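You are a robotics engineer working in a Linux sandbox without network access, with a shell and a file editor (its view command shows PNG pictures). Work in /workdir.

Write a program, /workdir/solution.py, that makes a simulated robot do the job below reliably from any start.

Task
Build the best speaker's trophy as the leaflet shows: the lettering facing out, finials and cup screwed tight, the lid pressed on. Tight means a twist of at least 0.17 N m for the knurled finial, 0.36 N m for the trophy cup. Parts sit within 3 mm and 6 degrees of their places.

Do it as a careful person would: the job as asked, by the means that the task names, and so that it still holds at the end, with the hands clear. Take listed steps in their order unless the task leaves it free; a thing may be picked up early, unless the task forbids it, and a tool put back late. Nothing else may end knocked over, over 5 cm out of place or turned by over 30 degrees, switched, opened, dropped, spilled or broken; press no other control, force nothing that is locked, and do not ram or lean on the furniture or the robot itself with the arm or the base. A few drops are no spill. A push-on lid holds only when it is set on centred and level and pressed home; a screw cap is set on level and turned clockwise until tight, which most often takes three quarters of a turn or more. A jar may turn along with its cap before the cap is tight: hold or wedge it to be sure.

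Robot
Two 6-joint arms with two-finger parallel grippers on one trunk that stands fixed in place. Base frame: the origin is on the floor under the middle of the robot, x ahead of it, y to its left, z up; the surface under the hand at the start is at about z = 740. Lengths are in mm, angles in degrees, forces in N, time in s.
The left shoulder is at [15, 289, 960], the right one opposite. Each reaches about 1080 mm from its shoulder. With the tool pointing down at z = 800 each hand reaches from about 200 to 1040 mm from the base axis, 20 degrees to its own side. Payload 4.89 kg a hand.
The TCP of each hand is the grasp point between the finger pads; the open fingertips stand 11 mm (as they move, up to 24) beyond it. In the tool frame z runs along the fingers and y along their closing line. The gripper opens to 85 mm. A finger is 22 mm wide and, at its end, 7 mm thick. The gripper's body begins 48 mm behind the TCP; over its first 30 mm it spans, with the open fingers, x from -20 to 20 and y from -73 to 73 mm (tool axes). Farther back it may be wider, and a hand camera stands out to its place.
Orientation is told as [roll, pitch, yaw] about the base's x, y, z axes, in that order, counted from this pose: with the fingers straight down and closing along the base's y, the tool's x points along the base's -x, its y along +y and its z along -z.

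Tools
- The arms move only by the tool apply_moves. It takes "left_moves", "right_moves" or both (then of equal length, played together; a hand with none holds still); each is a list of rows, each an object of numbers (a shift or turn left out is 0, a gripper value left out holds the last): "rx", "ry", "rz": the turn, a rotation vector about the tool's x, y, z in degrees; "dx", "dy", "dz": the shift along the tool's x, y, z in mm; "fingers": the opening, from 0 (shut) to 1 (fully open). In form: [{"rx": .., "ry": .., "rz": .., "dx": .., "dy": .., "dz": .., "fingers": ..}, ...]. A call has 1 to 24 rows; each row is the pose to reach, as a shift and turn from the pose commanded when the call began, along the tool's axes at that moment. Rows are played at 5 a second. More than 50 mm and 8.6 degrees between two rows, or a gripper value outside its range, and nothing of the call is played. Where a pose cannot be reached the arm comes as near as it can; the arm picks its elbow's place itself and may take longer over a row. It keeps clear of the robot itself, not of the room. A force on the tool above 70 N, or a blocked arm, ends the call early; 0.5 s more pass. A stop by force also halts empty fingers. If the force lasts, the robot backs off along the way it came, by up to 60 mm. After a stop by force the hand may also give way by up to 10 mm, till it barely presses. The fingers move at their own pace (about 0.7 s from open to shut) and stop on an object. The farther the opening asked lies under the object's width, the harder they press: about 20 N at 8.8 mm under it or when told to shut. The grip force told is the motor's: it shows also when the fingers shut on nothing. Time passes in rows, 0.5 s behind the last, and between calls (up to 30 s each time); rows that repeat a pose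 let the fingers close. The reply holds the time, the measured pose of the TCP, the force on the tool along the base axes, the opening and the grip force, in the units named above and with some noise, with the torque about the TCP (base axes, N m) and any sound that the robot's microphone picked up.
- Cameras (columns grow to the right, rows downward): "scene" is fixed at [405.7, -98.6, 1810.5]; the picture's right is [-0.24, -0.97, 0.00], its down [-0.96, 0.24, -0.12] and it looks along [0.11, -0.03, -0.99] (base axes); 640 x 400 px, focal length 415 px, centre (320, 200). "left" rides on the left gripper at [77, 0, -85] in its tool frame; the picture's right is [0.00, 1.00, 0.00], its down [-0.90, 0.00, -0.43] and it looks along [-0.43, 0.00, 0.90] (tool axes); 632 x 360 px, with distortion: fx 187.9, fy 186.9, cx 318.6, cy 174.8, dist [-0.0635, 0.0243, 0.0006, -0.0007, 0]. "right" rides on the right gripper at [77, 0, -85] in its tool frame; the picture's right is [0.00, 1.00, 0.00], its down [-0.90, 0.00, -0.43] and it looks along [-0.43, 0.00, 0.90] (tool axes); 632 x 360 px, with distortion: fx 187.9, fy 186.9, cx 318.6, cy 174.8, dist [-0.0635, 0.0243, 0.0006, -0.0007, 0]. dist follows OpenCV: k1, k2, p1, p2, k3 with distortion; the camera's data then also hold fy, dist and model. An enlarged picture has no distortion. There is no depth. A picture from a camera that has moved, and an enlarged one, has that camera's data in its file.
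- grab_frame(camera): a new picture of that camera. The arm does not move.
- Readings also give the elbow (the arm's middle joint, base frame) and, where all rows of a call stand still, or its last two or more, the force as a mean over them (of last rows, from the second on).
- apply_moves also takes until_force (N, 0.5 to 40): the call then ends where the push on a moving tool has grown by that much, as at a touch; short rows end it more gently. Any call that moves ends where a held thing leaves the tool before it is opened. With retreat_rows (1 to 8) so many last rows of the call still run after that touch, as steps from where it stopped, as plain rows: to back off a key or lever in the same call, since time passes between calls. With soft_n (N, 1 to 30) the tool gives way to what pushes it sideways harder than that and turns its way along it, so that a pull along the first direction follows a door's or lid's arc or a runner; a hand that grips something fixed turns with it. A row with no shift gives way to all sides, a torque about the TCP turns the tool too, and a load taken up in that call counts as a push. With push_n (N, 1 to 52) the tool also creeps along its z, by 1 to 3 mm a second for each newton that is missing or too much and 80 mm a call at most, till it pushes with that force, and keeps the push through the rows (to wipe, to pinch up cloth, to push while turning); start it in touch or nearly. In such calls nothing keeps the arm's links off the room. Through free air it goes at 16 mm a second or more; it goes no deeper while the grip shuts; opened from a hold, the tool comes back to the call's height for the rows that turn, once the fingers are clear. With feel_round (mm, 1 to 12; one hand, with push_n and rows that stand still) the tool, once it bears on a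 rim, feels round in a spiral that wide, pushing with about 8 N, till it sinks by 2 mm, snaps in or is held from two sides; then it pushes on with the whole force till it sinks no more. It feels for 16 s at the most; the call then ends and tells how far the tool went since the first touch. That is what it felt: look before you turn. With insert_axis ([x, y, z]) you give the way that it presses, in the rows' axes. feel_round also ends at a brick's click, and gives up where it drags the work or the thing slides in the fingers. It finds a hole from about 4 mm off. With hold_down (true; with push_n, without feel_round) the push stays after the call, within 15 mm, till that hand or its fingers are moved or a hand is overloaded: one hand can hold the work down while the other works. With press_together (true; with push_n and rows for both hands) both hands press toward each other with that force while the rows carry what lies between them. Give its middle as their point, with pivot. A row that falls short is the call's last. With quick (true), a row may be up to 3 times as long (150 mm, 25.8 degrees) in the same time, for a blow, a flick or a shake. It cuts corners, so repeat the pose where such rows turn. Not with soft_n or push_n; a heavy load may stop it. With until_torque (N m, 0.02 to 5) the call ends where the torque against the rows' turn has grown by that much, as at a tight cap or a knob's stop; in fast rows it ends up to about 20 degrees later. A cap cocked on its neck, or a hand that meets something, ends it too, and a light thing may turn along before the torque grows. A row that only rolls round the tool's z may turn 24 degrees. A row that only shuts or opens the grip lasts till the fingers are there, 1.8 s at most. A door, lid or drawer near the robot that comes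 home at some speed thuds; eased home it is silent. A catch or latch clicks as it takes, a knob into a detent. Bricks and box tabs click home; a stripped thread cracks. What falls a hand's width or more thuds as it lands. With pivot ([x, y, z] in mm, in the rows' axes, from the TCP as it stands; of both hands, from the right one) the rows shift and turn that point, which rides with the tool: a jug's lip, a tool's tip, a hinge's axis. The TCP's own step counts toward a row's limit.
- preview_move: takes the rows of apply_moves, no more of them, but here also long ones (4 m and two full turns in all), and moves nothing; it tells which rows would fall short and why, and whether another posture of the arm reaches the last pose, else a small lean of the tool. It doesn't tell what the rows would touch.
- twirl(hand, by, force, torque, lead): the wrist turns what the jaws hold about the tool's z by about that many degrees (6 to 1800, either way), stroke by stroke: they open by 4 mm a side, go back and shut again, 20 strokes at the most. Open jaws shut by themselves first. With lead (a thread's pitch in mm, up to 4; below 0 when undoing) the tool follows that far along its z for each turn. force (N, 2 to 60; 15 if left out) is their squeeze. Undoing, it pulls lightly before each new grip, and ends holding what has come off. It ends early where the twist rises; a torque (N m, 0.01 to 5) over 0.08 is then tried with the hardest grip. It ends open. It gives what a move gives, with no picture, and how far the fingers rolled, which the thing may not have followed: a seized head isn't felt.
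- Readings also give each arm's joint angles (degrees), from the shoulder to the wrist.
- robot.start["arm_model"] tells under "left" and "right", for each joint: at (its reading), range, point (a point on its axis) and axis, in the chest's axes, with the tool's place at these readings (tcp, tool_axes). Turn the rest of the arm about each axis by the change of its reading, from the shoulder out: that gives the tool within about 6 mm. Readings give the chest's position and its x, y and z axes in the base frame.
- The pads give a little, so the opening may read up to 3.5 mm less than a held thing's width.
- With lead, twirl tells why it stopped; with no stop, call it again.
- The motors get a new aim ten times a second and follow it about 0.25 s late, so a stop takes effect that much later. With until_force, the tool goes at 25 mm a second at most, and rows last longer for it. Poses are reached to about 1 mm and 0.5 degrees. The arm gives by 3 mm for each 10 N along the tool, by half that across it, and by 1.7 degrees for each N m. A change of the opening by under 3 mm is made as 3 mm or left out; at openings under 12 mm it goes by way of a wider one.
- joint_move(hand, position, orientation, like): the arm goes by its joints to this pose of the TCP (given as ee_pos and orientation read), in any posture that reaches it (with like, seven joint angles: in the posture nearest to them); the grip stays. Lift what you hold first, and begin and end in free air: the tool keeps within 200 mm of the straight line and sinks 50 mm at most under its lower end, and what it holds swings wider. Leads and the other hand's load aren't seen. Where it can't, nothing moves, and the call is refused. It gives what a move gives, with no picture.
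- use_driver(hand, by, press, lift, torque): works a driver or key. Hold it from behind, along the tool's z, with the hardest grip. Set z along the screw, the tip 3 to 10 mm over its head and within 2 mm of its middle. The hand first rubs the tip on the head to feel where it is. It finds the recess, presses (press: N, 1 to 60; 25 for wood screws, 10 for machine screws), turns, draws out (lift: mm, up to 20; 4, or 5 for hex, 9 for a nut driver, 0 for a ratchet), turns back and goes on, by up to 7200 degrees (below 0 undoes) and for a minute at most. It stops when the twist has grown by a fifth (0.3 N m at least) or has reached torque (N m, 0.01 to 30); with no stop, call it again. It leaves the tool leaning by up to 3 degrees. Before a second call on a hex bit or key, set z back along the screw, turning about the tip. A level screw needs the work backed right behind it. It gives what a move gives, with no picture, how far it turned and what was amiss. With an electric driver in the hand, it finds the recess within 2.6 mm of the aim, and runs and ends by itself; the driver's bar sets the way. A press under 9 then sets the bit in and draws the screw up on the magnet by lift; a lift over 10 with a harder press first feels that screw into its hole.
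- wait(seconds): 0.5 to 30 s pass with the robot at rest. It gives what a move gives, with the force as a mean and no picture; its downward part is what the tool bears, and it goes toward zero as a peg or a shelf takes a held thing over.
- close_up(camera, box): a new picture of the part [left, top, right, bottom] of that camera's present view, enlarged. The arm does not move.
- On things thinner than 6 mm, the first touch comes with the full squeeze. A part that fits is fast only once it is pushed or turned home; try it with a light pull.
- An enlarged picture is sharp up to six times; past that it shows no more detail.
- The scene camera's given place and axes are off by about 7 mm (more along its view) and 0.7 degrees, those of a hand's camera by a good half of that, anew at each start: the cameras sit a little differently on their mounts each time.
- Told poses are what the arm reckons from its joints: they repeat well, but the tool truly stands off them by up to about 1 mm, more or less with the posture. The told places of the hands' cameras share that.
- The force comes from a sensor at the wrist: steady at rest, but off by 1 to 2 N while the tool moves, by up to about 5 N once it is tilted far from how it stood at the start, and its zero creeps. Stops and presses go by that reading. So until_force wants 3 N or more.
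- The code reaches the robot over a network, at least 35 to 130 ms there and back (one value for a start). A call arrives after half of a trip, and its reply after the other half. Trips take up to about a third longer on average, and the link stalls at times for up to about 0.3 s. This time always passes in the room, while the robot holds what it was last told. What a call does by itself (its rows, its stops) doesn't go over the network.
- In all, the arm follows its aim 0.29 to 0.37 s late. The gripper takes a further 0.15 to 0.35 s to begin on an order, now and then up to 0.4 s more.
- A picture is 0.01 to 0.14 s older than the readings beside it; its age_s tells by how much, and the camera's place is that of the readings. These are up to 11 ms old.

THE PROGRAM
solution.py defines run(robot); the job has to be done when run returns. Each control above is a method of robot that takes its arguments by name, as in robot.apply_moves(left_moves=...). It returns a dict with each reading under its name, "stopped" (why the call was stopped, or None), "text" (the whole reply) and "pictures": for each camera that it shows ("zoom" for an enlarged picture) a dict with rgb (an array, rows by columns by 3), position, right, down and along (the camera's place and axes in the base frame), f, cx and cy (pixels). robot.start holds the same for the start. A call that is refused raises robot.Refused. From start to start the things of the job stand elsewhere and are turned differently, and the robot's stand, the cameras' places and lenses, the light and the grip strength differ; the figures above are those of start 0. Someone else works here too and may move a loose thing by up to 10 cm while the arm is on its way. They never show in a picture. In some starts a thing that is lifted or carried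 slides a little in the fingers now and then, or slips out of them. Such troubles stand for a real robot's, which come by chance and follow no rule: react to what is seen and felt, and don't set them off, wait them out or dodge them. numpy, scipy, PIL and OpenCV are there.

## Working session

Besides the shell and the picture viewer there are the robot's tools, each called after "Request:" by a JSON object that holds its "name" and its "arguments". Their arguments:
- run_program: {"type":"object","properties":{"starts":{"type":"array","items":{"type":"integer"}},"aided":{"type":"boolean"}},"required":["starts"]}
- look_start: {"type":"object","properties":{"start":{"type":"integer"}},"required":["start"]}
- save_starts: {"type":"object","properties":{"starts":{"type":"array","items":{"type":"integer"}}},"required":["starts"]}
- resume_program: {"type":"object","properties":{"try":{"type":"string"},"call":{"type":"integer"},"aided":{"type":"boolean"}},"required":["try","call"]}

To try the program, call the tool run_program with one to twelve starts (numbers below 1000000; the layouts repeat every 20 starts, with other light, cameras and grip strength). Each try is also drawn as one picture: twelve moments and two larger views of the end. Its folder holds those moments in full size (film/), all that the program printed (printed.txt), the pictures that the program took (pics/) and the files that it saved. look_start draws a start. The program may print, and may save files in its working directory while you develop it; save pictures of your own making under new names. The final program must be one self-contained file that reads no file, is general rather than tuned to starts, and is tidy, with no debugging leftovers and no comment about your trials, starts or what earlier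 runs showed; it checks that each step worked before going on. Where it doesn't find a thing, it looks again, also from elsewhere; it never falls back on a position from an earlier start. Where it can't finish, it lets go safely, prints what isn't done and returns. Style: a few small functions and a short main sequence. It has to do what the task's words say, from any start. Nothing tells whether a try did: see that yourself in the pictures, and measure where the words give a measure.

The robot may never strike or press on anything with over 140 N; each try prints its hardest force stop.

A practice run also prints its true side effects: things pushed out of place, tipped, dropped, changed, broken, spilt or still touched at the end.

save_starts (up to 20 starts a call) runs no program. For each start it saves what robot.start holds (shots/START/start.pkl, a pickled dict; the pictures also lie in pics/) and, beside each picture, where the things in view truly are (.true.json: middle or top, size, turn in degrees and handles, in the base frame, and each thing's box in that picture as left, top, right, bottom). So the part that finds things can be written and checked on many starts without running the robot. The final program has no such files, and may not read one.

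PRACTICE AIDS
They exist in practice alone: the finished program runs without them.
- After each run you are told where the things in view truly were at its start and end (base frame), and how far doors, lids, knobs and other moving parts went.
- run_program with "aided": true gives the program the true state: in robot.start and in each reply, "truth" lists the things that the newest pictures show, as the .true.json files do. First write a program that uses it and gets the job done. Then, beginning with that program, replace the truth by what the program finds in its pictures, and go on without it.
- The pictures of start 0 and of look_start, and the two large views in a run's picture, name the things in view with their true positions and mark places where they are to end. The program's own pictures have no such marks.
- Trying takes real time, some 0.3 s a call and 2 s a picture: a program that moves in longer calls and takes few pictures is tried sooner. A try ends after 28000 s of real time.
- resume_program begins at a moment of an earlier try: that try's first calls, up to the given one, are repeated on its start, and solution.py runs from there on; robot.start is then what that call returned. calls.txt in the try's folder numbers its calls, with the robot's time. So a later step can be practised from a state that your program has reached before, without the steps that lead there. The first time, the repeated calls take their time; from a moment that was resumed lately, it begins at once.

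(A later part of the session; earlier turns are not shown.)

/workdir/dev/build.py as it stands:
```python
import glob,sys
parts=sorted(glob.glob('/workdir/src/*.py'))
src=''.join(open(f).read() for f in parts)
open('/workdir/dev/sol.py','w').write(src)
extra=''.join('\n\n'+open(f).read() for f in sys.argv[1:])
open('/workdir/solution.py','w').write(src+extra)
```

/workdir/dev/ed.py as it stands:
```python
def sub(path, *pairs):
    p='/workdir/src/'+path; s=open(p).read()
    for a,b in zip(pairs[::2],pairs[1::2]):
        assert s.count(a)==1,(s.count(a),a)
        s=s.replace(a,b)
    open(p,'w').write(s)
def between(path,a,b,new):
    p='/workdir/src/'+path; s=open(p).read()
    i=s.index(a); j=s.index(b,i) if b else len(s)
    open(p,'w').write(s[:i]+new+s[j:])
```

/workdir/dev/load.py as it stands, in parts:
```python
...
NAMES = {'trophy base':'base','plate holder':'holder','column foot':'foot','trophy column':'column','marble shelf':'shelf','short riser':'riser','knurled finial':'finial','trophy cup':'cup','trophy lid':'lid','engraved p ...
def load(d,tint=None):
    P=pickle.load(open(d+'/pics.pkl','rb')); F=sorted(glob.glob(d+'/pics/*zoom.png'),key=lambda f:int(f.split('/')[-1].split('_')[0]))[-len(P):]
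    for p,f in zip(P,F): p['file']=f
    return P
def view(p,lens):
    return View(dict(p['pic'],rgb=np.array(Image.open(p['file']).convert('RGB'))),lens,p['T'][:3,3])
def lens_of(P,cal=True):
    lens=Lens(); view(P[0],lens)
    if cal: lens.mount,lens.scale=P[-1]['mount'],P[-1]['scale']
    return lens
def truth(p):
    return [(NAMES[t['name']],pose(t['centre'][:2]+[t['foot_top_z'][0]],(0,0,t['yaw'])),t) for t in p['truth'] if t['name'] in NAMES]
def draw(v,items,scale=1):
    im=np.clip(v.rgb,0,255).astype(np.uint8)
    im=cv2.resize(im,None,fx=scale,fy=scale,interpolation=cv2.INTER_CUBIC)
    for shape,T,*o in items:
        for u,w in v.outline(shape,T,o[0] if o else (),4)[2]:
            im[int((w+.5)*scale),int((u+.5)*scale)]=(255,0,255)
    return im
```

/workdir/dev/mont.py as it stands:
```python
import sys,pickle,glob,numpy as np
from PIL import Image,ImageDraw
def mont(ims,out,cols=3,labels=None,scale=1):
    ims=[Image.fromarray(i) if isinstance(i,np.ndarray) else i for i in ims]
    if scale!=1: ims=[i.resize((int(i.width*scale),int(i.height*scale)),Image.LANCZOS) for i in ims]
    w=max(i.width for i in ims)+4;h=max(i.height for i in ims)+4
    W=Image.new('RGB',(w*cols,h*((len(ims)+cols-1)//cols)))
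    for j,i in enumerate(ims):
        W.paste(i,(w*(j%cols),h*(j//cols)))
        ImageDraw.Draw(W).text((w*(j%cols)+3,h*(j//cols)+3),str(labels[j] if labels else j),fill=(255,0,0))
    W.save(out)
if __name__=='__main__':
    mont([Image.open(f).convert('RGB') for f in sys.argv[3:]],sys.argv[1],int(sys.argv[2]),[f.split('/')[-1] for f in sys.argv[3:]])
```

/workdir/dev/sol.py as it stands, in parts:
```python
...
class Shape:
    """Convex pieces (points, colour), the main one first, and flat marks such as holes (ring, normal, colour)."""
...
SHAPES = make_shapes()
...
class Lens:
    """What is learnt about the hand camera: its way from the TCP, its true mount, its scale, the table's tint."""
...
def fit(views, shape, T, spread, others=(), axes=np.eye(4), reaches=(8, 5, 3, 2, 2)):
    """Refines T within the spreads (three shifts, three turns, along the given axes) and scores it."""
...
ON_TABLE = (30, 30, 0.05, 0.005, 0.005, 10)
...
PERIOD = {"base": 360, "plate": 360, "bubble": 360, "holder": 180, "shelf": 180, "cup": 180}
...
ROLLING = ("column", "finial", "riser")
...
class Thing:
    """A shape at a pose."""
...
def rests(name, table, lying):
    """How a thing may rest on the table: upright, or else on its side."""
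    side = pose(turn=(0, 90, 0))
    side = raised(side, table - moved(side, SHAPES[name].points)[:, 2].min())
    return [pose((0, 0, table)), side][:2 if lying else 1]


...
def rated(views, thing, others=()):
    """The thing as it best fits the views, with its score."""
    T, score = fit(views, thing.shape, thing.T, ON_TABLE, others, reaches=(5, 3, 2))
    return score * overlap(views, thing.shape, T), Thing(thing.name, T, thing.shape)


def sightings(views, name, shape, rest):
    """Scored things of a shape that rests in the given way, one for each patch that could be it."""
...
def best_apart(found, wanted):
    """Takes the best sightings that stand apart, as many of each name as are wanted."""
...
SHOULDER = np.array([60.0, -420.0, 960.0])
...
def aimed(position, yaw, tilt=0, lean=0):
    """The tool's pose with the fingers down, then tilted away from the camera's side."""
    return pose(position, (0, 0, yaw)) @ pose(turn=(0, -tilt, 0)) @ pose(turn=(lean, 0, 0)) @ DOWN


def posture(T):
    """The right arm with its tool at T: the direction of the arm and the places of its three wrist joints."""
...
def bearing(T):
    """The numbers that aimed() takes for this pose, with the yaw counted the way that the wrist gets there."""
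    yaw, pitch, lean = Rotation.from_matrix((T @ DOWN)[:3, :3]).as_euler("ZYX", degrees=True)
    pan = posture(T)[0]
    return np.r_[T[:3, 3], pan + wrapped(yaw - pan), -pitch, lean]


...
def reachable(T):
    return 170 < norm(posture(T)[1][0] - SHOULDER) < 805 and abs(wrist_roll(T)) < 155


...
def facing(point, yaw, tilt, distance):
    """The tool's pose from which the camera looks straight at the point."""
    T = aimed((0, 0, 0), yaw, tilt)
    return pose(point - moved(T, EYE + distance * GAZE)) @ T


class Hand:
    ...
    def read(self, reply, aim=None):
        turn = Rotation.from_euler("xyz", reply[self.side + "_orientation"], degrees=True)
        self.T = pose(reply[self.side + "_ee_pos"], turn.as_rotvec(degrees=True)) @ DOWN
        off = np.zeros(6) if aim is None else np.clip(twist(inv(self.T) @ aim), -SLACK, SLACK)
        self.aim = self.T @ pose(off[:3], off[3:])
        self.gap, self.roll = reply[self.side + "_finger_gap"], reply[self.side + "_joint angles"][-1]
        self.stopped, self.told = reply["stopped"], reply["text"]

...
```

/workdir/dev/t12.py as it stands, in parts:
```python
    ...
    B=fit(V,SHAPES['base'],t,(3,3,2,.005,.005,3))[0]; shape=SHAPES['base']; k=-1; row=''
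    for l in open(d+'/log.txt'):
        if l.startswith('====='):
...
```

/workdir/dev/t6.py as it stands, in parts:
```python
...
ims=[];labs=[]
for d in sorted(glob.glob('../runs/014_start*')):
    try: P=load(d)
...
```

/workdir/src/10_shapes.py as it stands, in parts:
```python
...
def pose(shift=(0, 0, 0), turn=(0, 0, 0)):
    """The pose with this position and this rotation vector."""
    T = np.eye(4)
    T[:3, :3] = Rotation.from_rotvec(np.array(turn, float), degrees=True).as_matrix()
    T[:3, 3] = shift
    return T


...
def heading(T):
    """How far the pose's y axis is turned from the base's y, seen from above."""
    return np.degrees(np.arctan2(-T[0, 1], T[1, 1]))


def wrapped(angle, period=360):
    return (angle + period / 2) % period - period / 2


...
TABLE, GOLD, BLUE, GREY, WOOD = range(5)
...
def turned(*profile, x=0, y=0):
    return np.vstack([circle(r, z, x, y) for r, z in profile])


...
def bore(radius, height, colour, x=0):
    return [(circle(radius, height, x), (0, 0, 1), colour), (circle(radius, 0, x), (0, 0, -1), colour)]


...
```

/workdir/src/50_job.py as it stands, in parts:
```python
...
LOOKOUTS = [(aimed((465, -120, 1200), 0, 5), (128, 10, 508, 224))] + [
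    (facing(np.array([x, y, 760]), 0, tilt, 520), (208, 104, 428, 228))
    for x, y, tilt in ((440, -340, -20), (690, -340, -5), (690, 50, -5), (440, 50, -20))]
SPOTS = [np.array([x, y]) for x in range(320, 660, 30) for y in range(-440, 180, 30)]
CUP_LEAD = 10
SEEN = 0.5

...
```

```bash
cd /workdir/dev && python - <<'E'
from ed import *
sub('50_job.py','''SPOTS = [np.array([x, y]) for x in range(320, 660, 30) for y in range(-440, 180, 30)]
''','''SPOTS = [np.array([x, y]) for x in range(320, 660, 30) for y in range(-440, 180, 30)
         if 360 < norm((x, y) - SHOULDER[:2]) < 780]
''')
E
python build.py; export OMP_NUM_THREADS=1; (python dry.py $(seq 5 8) > ../tmp/a.txt 2>&1 & python dry.py 9 18 19 > ../tmp/b.txt 2>&1; wait); cat ../tmp/a.txt ../tmp/b.txt | grep -v -E '^\s|Traceback|^$|During' | cut -c1-260 | tail -50
cat > t13.py <<'E'
"""rests of rolling parts in the drop test"""
from load import *
import re
ims=[];labs=[]
for d in sorted(glob.glob('../runs/014_start*'))[int(sys.argv[1])::2]:
    try: P=load(d)
    except: continue
    if len(P)<12: continue
    lens=lens_of(P); V=[view(p,lens) for p in P[7:12]]; txt=open(d+'/log.txt').read()
    rest=[(m[1],np.array(eval(m[2])),int(m[3])) for m in re.finditer(r'REST (\w+) (\[.*?\]) (\d+)',txt)]
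    for name in ROLLING:
        t0=time.time(); F=[f for r in rests(name,740,True) for f in sightings(V,name,SHAPES[name],r)]; dt=time.time()-t0
        for n,c,tilt in rest:
            if n==name and c[2]>700:
                s=[max([f[0] for f in F if f[1].upright==u and norm(f[1].middle-c)<20]+[0]) for u in (True,False)]
                print(d[-2:],name,c,tilt,'up %.2f lie %.2f'%tuple(s),'WRONG'*((s[1]>s[0])!=(40<tilt<140) or max(s)<.4),'%.0fs'%dt)
    for m in re.finditer(r'CLOSE (\d+) (column|finial|riser)',txt):
        k=int(m[1]); name=m[2]
        if k+1>=len(P): continue
        W=[view(p,lens) for p in P[k:k+2]]; F=[f for r in rests(name,740,True) for f in sightings(W,name,SHAPES[name],r)]
        best=[max([f for f in F if f[1].upright==u],key=lambda f:f[0],default=(0,None)) for u in (True,False)]
        print(d[-2:],'  close',name,'up %.2f lie %.2f'%(best[0][0],best[1][0]))
        b=max(best,key=lambda f:f[0])[1]
        for w in W: cv2.imwrite('../tmp/c_%s_%d_%d.jpg'%(d[-2:],k,W.index(w)),cv2.resize(draw(w,[(b.shape,b.T)] if b else [])[...,::-1],(380,216),interpolation=cv2.INTER_AREA))
E
(python t13.py 0 > ../tmp/a.txt 2>&1 & python t13.py 1 > ../tmp/b.txt 2>&1; wait); sort ../tmp/a.txt ../tmp/b.txt | cut -c1-120
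```

```text
5  pla2/7 bub9/8 foo*/4 foo*/2 col*/10 col*/11 she*/* fin*/5 fin-inf~*(-*)_* fin*/6 ris*/5 cup*/* lid*/12 t607 j171 d768 leaf35 cpu17
6  pla2/7 bub9/8 foo*/3 foo*/3 col*/10 col*/11 she-inf~*(*)_* she*/* fin*/5 fin*/5 ris5/5 cup*/* lid*/12 t584 j171 d779 leaf16 cpu19
7  pla2/7 bub9/8 foo*/3 foo*/3 col*/10 col*/11 she*/* fin*/5 fin*/5 ris*/5 cup*/* lid*/12 t554 j171 d697 leaf31 cpu17
8  pla2/7 bub9/8 foo*/3 foo*/4 col*/10 col*/11 she*/* fin-4~*(*)_* fin*/5 fin5/5 ris*/5 cup*/* lid*/12 t597 j171 d696 leaf32 cpu24
9  pla2/7 bub9/8 foo*/4 foo*/2 col*/10 col*/11 she*/* fin14/5 fin*/5 ris*/5 cup*/* lid*/12 t595 j171 d764 leaf99 cpu13
18  pla2/7 bub9/8 foo*/4 foo*/4 col*/10 col*/11 she*/* fin*/5 fin-inf~*(-*)_* fin*/6 ris*/5 cup*/* lid*/12 t602 j171 d793 leaf17 cpu16
19  pla2/7 bub9/8 foo*/3 foo*/4 col*/10 col*/11 she*/* fin*/5 fin*/5 ris-inf~*(-*)_* ris*/5 cup*/* lid*/12 t603 j171 d787 leaf37 cpu19
                                                         ~~~~~~~^^~~~~~~~~~~~~~~~~~~~~~~~~~~~~~~~~~~~~~~~~
                                                         ~~~~~~~^^~~~~~~~~~~~~~~~~~~~~~~~~~~~~~~~~~~~~~~~~
    print(d[-2:],name,c,tilt,'up %.2f lie %.2f'%tuple(s),'WRONG'*((s[1]>s[0])!=(40<tilt<140) or max(s)<.4),'%.0fs'%dt)
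    print(d[-2:],name,c,tilt,'up %.2f lie %.2f'%tuple(s),'WRONG'*((s[1]>s[0])!=(40<tilt<140) or max(s)<.4),'%.0fs'%dt)
  File "/workdir/dev/t13.py", line 16, in <module>
  File "/workdir/dev/t13.py", line 16, in <module>
Traceback (most recent call last):
Traceback (most recent call last):
TypeError: can't multiply sequence by non-int of type 'numpy.bool'
TypeError: can't multiply sequence by non-int of type 'numpy.bool'
```

```bash
cd /workdir/dev && export OMP_NUM_THREADS=1; sed -i "s/'WRONG'\*((s/'WRONG'*bool((s/" t13.py; (python t13.py 0 > ../tmp/a.txt 2>&1 & python t13.py 1 > ../tmp/b.txt 2>&1; wait); cat ../tmp/a.txt ../tmp/b.txt | cut -c1-120; python mont.py ../tmp/m.jpg 4 ../tmp/c_*_0.jpg
```

```text
50 column [605.  99. 755.] 90 up 0.00 lie 0.97  4s
50 column [620. 225. 774.] 0 up 0.88 lie 0.30  4s
50 finial [ 517. -350.  753.] 0 up 0.99 lie 0.63  5s
50 finial [210. 227. 753.] 90 up 0.00 lie 0.00 WRONG 5s
50 riser [ 576. -110.  755.] 180 up 0.36 lie 0.00 WRONG 2s
50   close column up 0.05 lie 0.97
50   close riser up 0.38 lie 0.00
50   close finial up 0.00 lie 0.00
53 finial [ 445. -288.  753.] 90 up 0.90 lie 0.93  9s
53 finial [ 504. -106.  752.] 90 up 0.81 lie 0.82  9s
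53   close finial up 0.44 lie 0.79
53   close finial up 0.46 lie 0.68
55 column [ 462. -244.  755.] 90 up 0.00 lie 0.96  2s
55 column [399. 149. 774.] 0 up 0.69 lie 0.25  2s
55 finial [ 352. -347.  753.] 0 up 0.83 lie 0.54  9s
55 finial [ 641. -180.  753.] 0 up 0.84 lie 0.76  9s
55 riser [ 376. -367.  751.] 0 up 0.64 lie 0.00  2s
55   close column up 0.05 lie 0.89
58 finial [357.  37. 753.] 0 up 0.93 lie 0.56  8s
58 finial [ 215. -336.  753.] 0 up 0.00 lie 0.00 WRONG 8s
61 finial [ 352. -366.  753.] 90 up 0.97 lie 0.84 WRONG 7s
61 finial [ 603. -301.  753.] 90 up 0.89 lie 0.70 WRONG 7s
61   close finial up 0.50 lie 0.85
61   close finial up 0.45 lie 0.77
63 finial [ 390. -275.  753.] 0 up 0.88 lie 0.69  7s
54 finial [ 693. -293.  753.] 0 up 0.83 lie 0.70  7s
54 finial [ 253. -299.  753.] 90 up 0.85 lie 0.98  7s
57 column [ 401. -241.  774.] 0 up 0.81 lie 0.00  3s
57 column [611.  15. 774.] 0 up 0.93 lie 0.00  3s
57 finial [306. -81. 753.] 90 up 0.77 lie 0.94  9s
57 finial [ 703. -436.  753.] 0 up 0.98 lie 0.77  9s
57 riser [ 767. -293.  751.] 0 up 0.50 lie 0.00  2s
57   close finial up 0.61 lie 0.75
59 finial [ 387. -385.  753.] 0 up 1.00 lie 0.64  9s
59 finial [ 485. -131.  753.] 0 up 0.60 lie 0.49  9s
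62 column [244.  76. 755.] 90 up 0.00 lie 0.00 WRONG 3s
62 column [502.  21. 774.] 0 up 0.96 lie 0.00  3s
62 finial [ 584. -516.  753.] 90 up 0.35 lie 0.39 WRONG 7s
62 riser [ 501. -286.  751.] 180 up 0.64 lie 0.00  1s
62   close column up 0.05 lie 0.75
62   close riser up 0.51 lie 0.00
62   close finial up 0.63 lie 0.75
65 column [281. -85. 755.] 90 up 0.00 lie 0.00 WRONG 3s
65 column [441.  74. 774.] 0 up 0.68 lie 0.14  3s
65 finial [ 771. -210.  753.] 164 up 0.54 lie 0.56 WRONG 8s
65 finial [ 328. -388.  753.] 0 up 0.87 lie 0.65  8s
65 riser [ 394. -394.  751.] 180 up 0.59 lie 0.00  2s
65   close column up 0.00 lie 0.92
65   close riser up 0.50 lie 0.00
65   close finial up 0.49 lie 0.60
```

View /workdir/tmp/m.jpg

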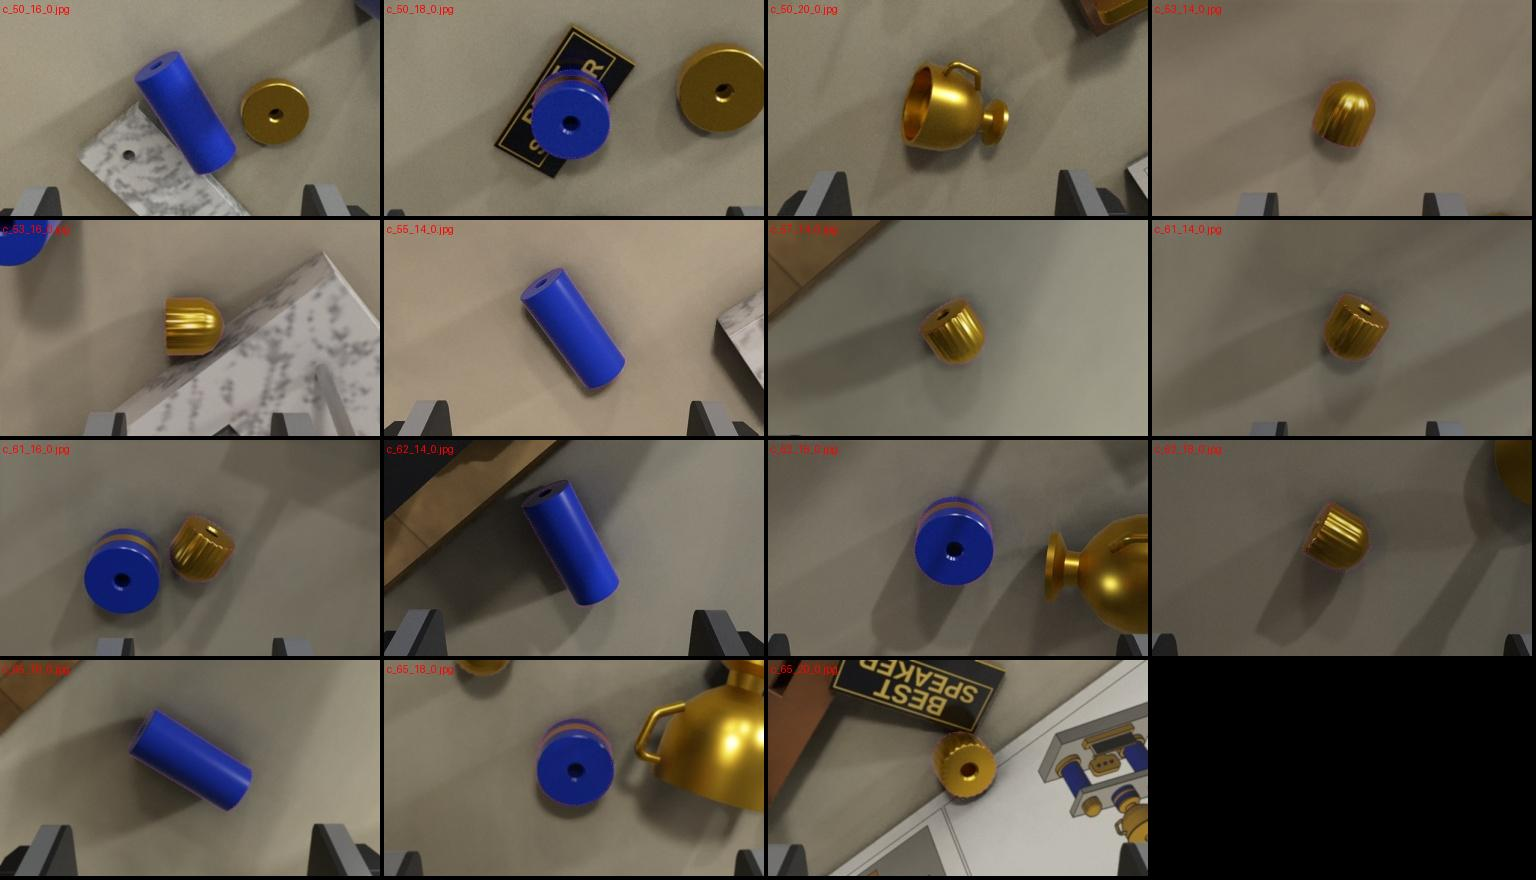

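```bash
cd /workdir/dev && export OMP_NUM_THREADS=1; cat > t14.py <<'E'
from load import *
ims=[]
pal=np.array([[0,0,0],[255,200,0],[0,0,255],[200,200,200],[150,60,0]],np.uint8)
for s in (58,62):
    P=load(f'../runs/014_start{s}'); lens=lens_of(P)
    for k in (7,8 if s==58 else 11):
        v=view(P[k],lens); ims+=[v.rgb.astype(np.uint8),pal[v.colours]]
mont(ims,'../tmp/m.jpg',2)
plain=Shape(SHAPES['riser'].pieces[:1],SHAPES['riser'].marks)
for d in sorted(glob.glob('../runs/012_start*')):
    P=load(d); lens=Lens(); lens.__dict__=pickle.load(open(d+'/lens2.pkl','rb')); V=[view(p,lens) for p in P[7:12]]
    T=[t[1] for p in P[7:12] for t in truth(p) if t[0]=='riser'][0]
    print(d[-2:],[np.array([fit(V,sh,T,ON_TABLE)[1],rated(V,Thing('riser',T,sh))[0]]) for sh in (SHAPES['riser'],plain)],'%.2f'%rated(V,Thing('column',T))[0])
E
python t14.py
```

```text
32 [array([0.6 , 0.57]), array([0.92, 0.86])] 0.41
33 [array([0.63, 0.62]), array([0.97, 0.96])] 0.45
34 [array([0.61, 0.57]), array([0.91, 0.87])] 0.38
35 [array([0.62, 0.59]), array([0.96, 0.92])] 0.68
36 [array([0.64, 0.63]), array([0.93, 0.92])] 0.53
37 [array([0.59, 0.57]), array([0.84, 0.79])] 0.19
38 [array([0.57, 0.55]), array([0.81, 0.75])] 0.30
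39 [array([0.58, 0.57]), array([0.91, 0.89])] 0.46
40 [array([0.65, 0.64]), array([0.94, 0.91])] 0.31
41 [array([0.57, 0.56]), array([0.94, 0.93])] 0.45
42 [array([0.61, 0.6 ]), array([0.95, 0.93])] 0.48
43 [array([0.61, 0.58]), array([0.92, 0.88])] 0.40
```

View /workdir/tmp/m.jpg

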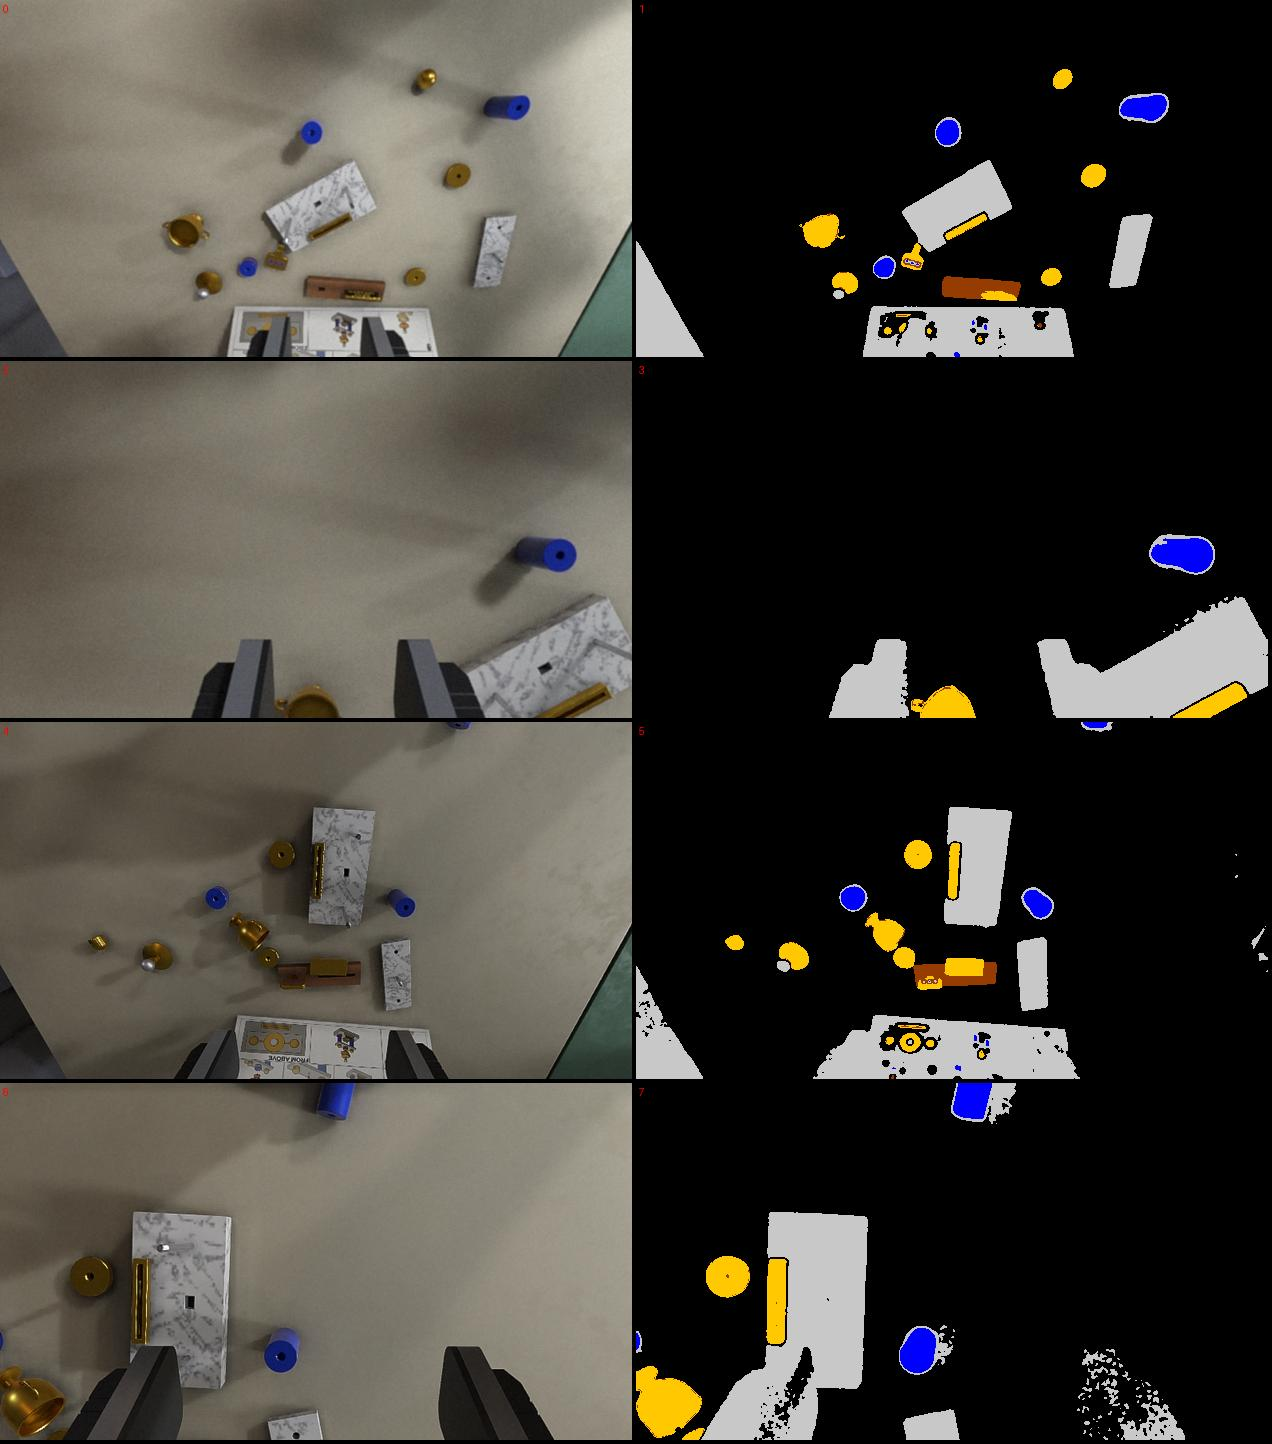

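```bash
cd /workdir/dev && export OMP_NUM_THREADS=1; python - <<'E'
from ed import *
between('10_shapes.py','        "riser": Shape(','        "cup"','''        "riser": Shape([(turned((16.2, 0), (17, 0.8), (17, 21.2), (16.2, 22)), BLUE)], bore(3.5, 21, BLUE)),
''')
between('50_job.py','LOOKOUTS =','SPOTS =','''LOOKOUTS = [(aimed((465, -120, 1200), 0, 5), (128, 10, 508, 224))] + [
    (facing(np.array([x, y, 760]), 0, tilt, 520), (208, 104, 428, 228)) for x, y, tilt in (
        (440, -340, -20), (690, -340, -5), (690, 50, -5), (440, 50, -20))] + [
    (facing(np.array([310, -100, 760]), 0, -35, 520), (158, 84, 478, 265))]
''')
E
python build.py; cat > tfind.py <<'E'
from load import *
wanted='base holder foot foot column column shelf riser finial finial cup lid'.split()
for d in sys.argv[1:]:
    P=load(d); lens=Lens()
    try: lens.__dict__=pickle.load(open(d+'/lens2.pkl','rb'))
    except FileNotFoundError: lens=lens_of(P)
    n=5 if '012' in d else 6
    V=[view(p,lens) for p in P[7:7+n]]; tr=list({(t['name'],tuple(t['centre'])):t for p in P[7:7+n] for t in p['truth']}.values()); t0=time.time()
    F=[f for n in sorted(set(wanted)) for f in sightings(V,n,SHAPES[n],pose((0,0,740)))]
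    tk=best_apart(F,wanted); row=''
    for t in sorted(tr,key=lambda t:t['name']):
        n=NAMES.get(t['name'])
        if n not in wanted: continue
        c=[(norm(k.T[:2,3]-t['centre'][:2]),wrapped(heading(k.T)-t['yaw'],PERIOD.get(n,1)),[f[0] for f in F if f[1] is k][0]) for k in tk if k.name==n]
        c=min(c) if c else None
        rival=max([f[0] for f in F if f[1].name!=n and norm(f[1].T[:2,3]-t['centre'][:2])<30]+[0])
        row+=f' {n[:3]}:'+(f'{c[2]*100:.0f}/{rival*100:.0f}' if c and c[0]<12 and abs(c[1])<6 else f'BAD{np.array(c)}')
    far=max([(f[0],f[1].name) for f in F if all(norm(f[1].T[:2,3]-t['centre'][:2])>30 for t in tr if t['name'] in NAMES)]+[(0,'')])
    print(d[-2:],row,'far %.2f %s'%far,round(time.time()-t0),flush=True)
E
(python tfind.py ../runs/012_start3[2-7] > ../tmp/a.txt 2>&1 & python tfind.py ../runs/012_start3[89] ../runs/012_start4* > ../tmp/b.txt 2>&1; wait); cat ../tmp/a.txt ../tmp/b.txt | cut -c1-220; python -c "
from load import *
for T,b in LOOKOUTS: print(bearing(T),reachable(T),norm(posture(T)[1][0]-SHOULDER))"
```

```text
32  foo:98/32 foo:96/33 fin:100/0 fin:94/14 she:91/8 hol:66/27 ris:87/38 bas:66/12 col:93/64 col:93/26 cup:78/12 lid:81/25 far 0.23 foot 66
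33  foo:93/28 foo:98/30 fin:95/0 fin:94/0 she:86/0 ris:95/27 bas:70/23 col:91/40 col:87/23 cup:76/21 lid:75/23 far 0.71 holder 55
34  foo:93/31 foo:100/37 fin:99/0 fin:92/0 she:85/0 hol:64/27 ris:86/39 bas:64/6 col:91/41 col:84/41 cup:75/20 lid:85/22 far 0.13 foot 49
35  foo:85/32 foo:90/26 fin:90/0 fin:95/16 she:81/0 hol:56/28 ris:96/68 bas:62/0 col:89/37 col:67/37 cup:68/21 lid:79/27 far 0.08 lid 58
36  foo:100/39 foo:95/26 fin:87/0 fin:85/0 she:78/0 hol:58/23 ris:94/52 bas:69/0 col:82/43 col:83/35 cup:73/15 lid:69/25 far 0.17 foot 74
37  foo:77/42 foo:87/31 fin:86/0 fin:93/0 she:72/0 hol:52/22 ris:83/15 bas:63/4 col:85/36 col:91/30 cup:75/15 lid:85/21 far 0.21 foot 46
38  foo:94/40 foo:97/35 fin:99/0 fin:86/0 she:73/0 hol:65/0 ris:74/13 bas:73/18 col:93/44 col:68/21 cup:78/22 lid:79/23 far 0.15 lid 49
39  foo:94/35 foo:96/36 fin:93/15 fin:49/0 she:87/0 ris:93/23 bas:80/0 col:93/21 col:73/21 cup:78/15 lid:85/28 far 0.63 holder 49
40  foo:96/25 foo:89/33 fin:94/16 fin:94/15 she:77/0 ris:89/20 bas:63/0 col:79/46 col:77/42 cup:72/23 lid:80/14 far 0.64 holder 56
41  foo:99/35 foo:93/32 fin:88/0 fin:99/18 she:86/0 hol:64/23 ris:92/49 bas:68/20 col:80/40 col:81/35 cup:78/6 lid:79/25 far 0.09 lid 53
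42  foo:94/32 foo:83/31 fin:93/16 fin:93/0 she:91/0 hol:62/27 ris:93/12 bas:77/0 col:76/49 col:93/23 cup:78/17 lid:83/33 far 0.11 lid 54
43  foo:93/35 foo:97/30 fin:97/0 fin:99/0 she:91/10 ris:90/43 bas:69/0 col:92/15 col:89/29 cup:79/23 lid:84/13 far 0.66 holder 62
[ 465. -120. 1200.    0.    5.    0.] True 599.9383123846856
[ 433.44 -340.   1171.35    0.    -20.      0.  ] True 587.982721878462
[ 577.19 -340.   1155.64    0.     -5.      0.  ] True 617.7511426660594
[ 577.19   50.   1155.64    0.     -5.      0.  ] True 748.4854366848471
[ 433.44   50.   1171.35   -0.    -20.      0.  ] True 718.565058621176
[ 410.12 -100.   1159.04    0.    -35.      0.  ] True 663.4572135309576
```

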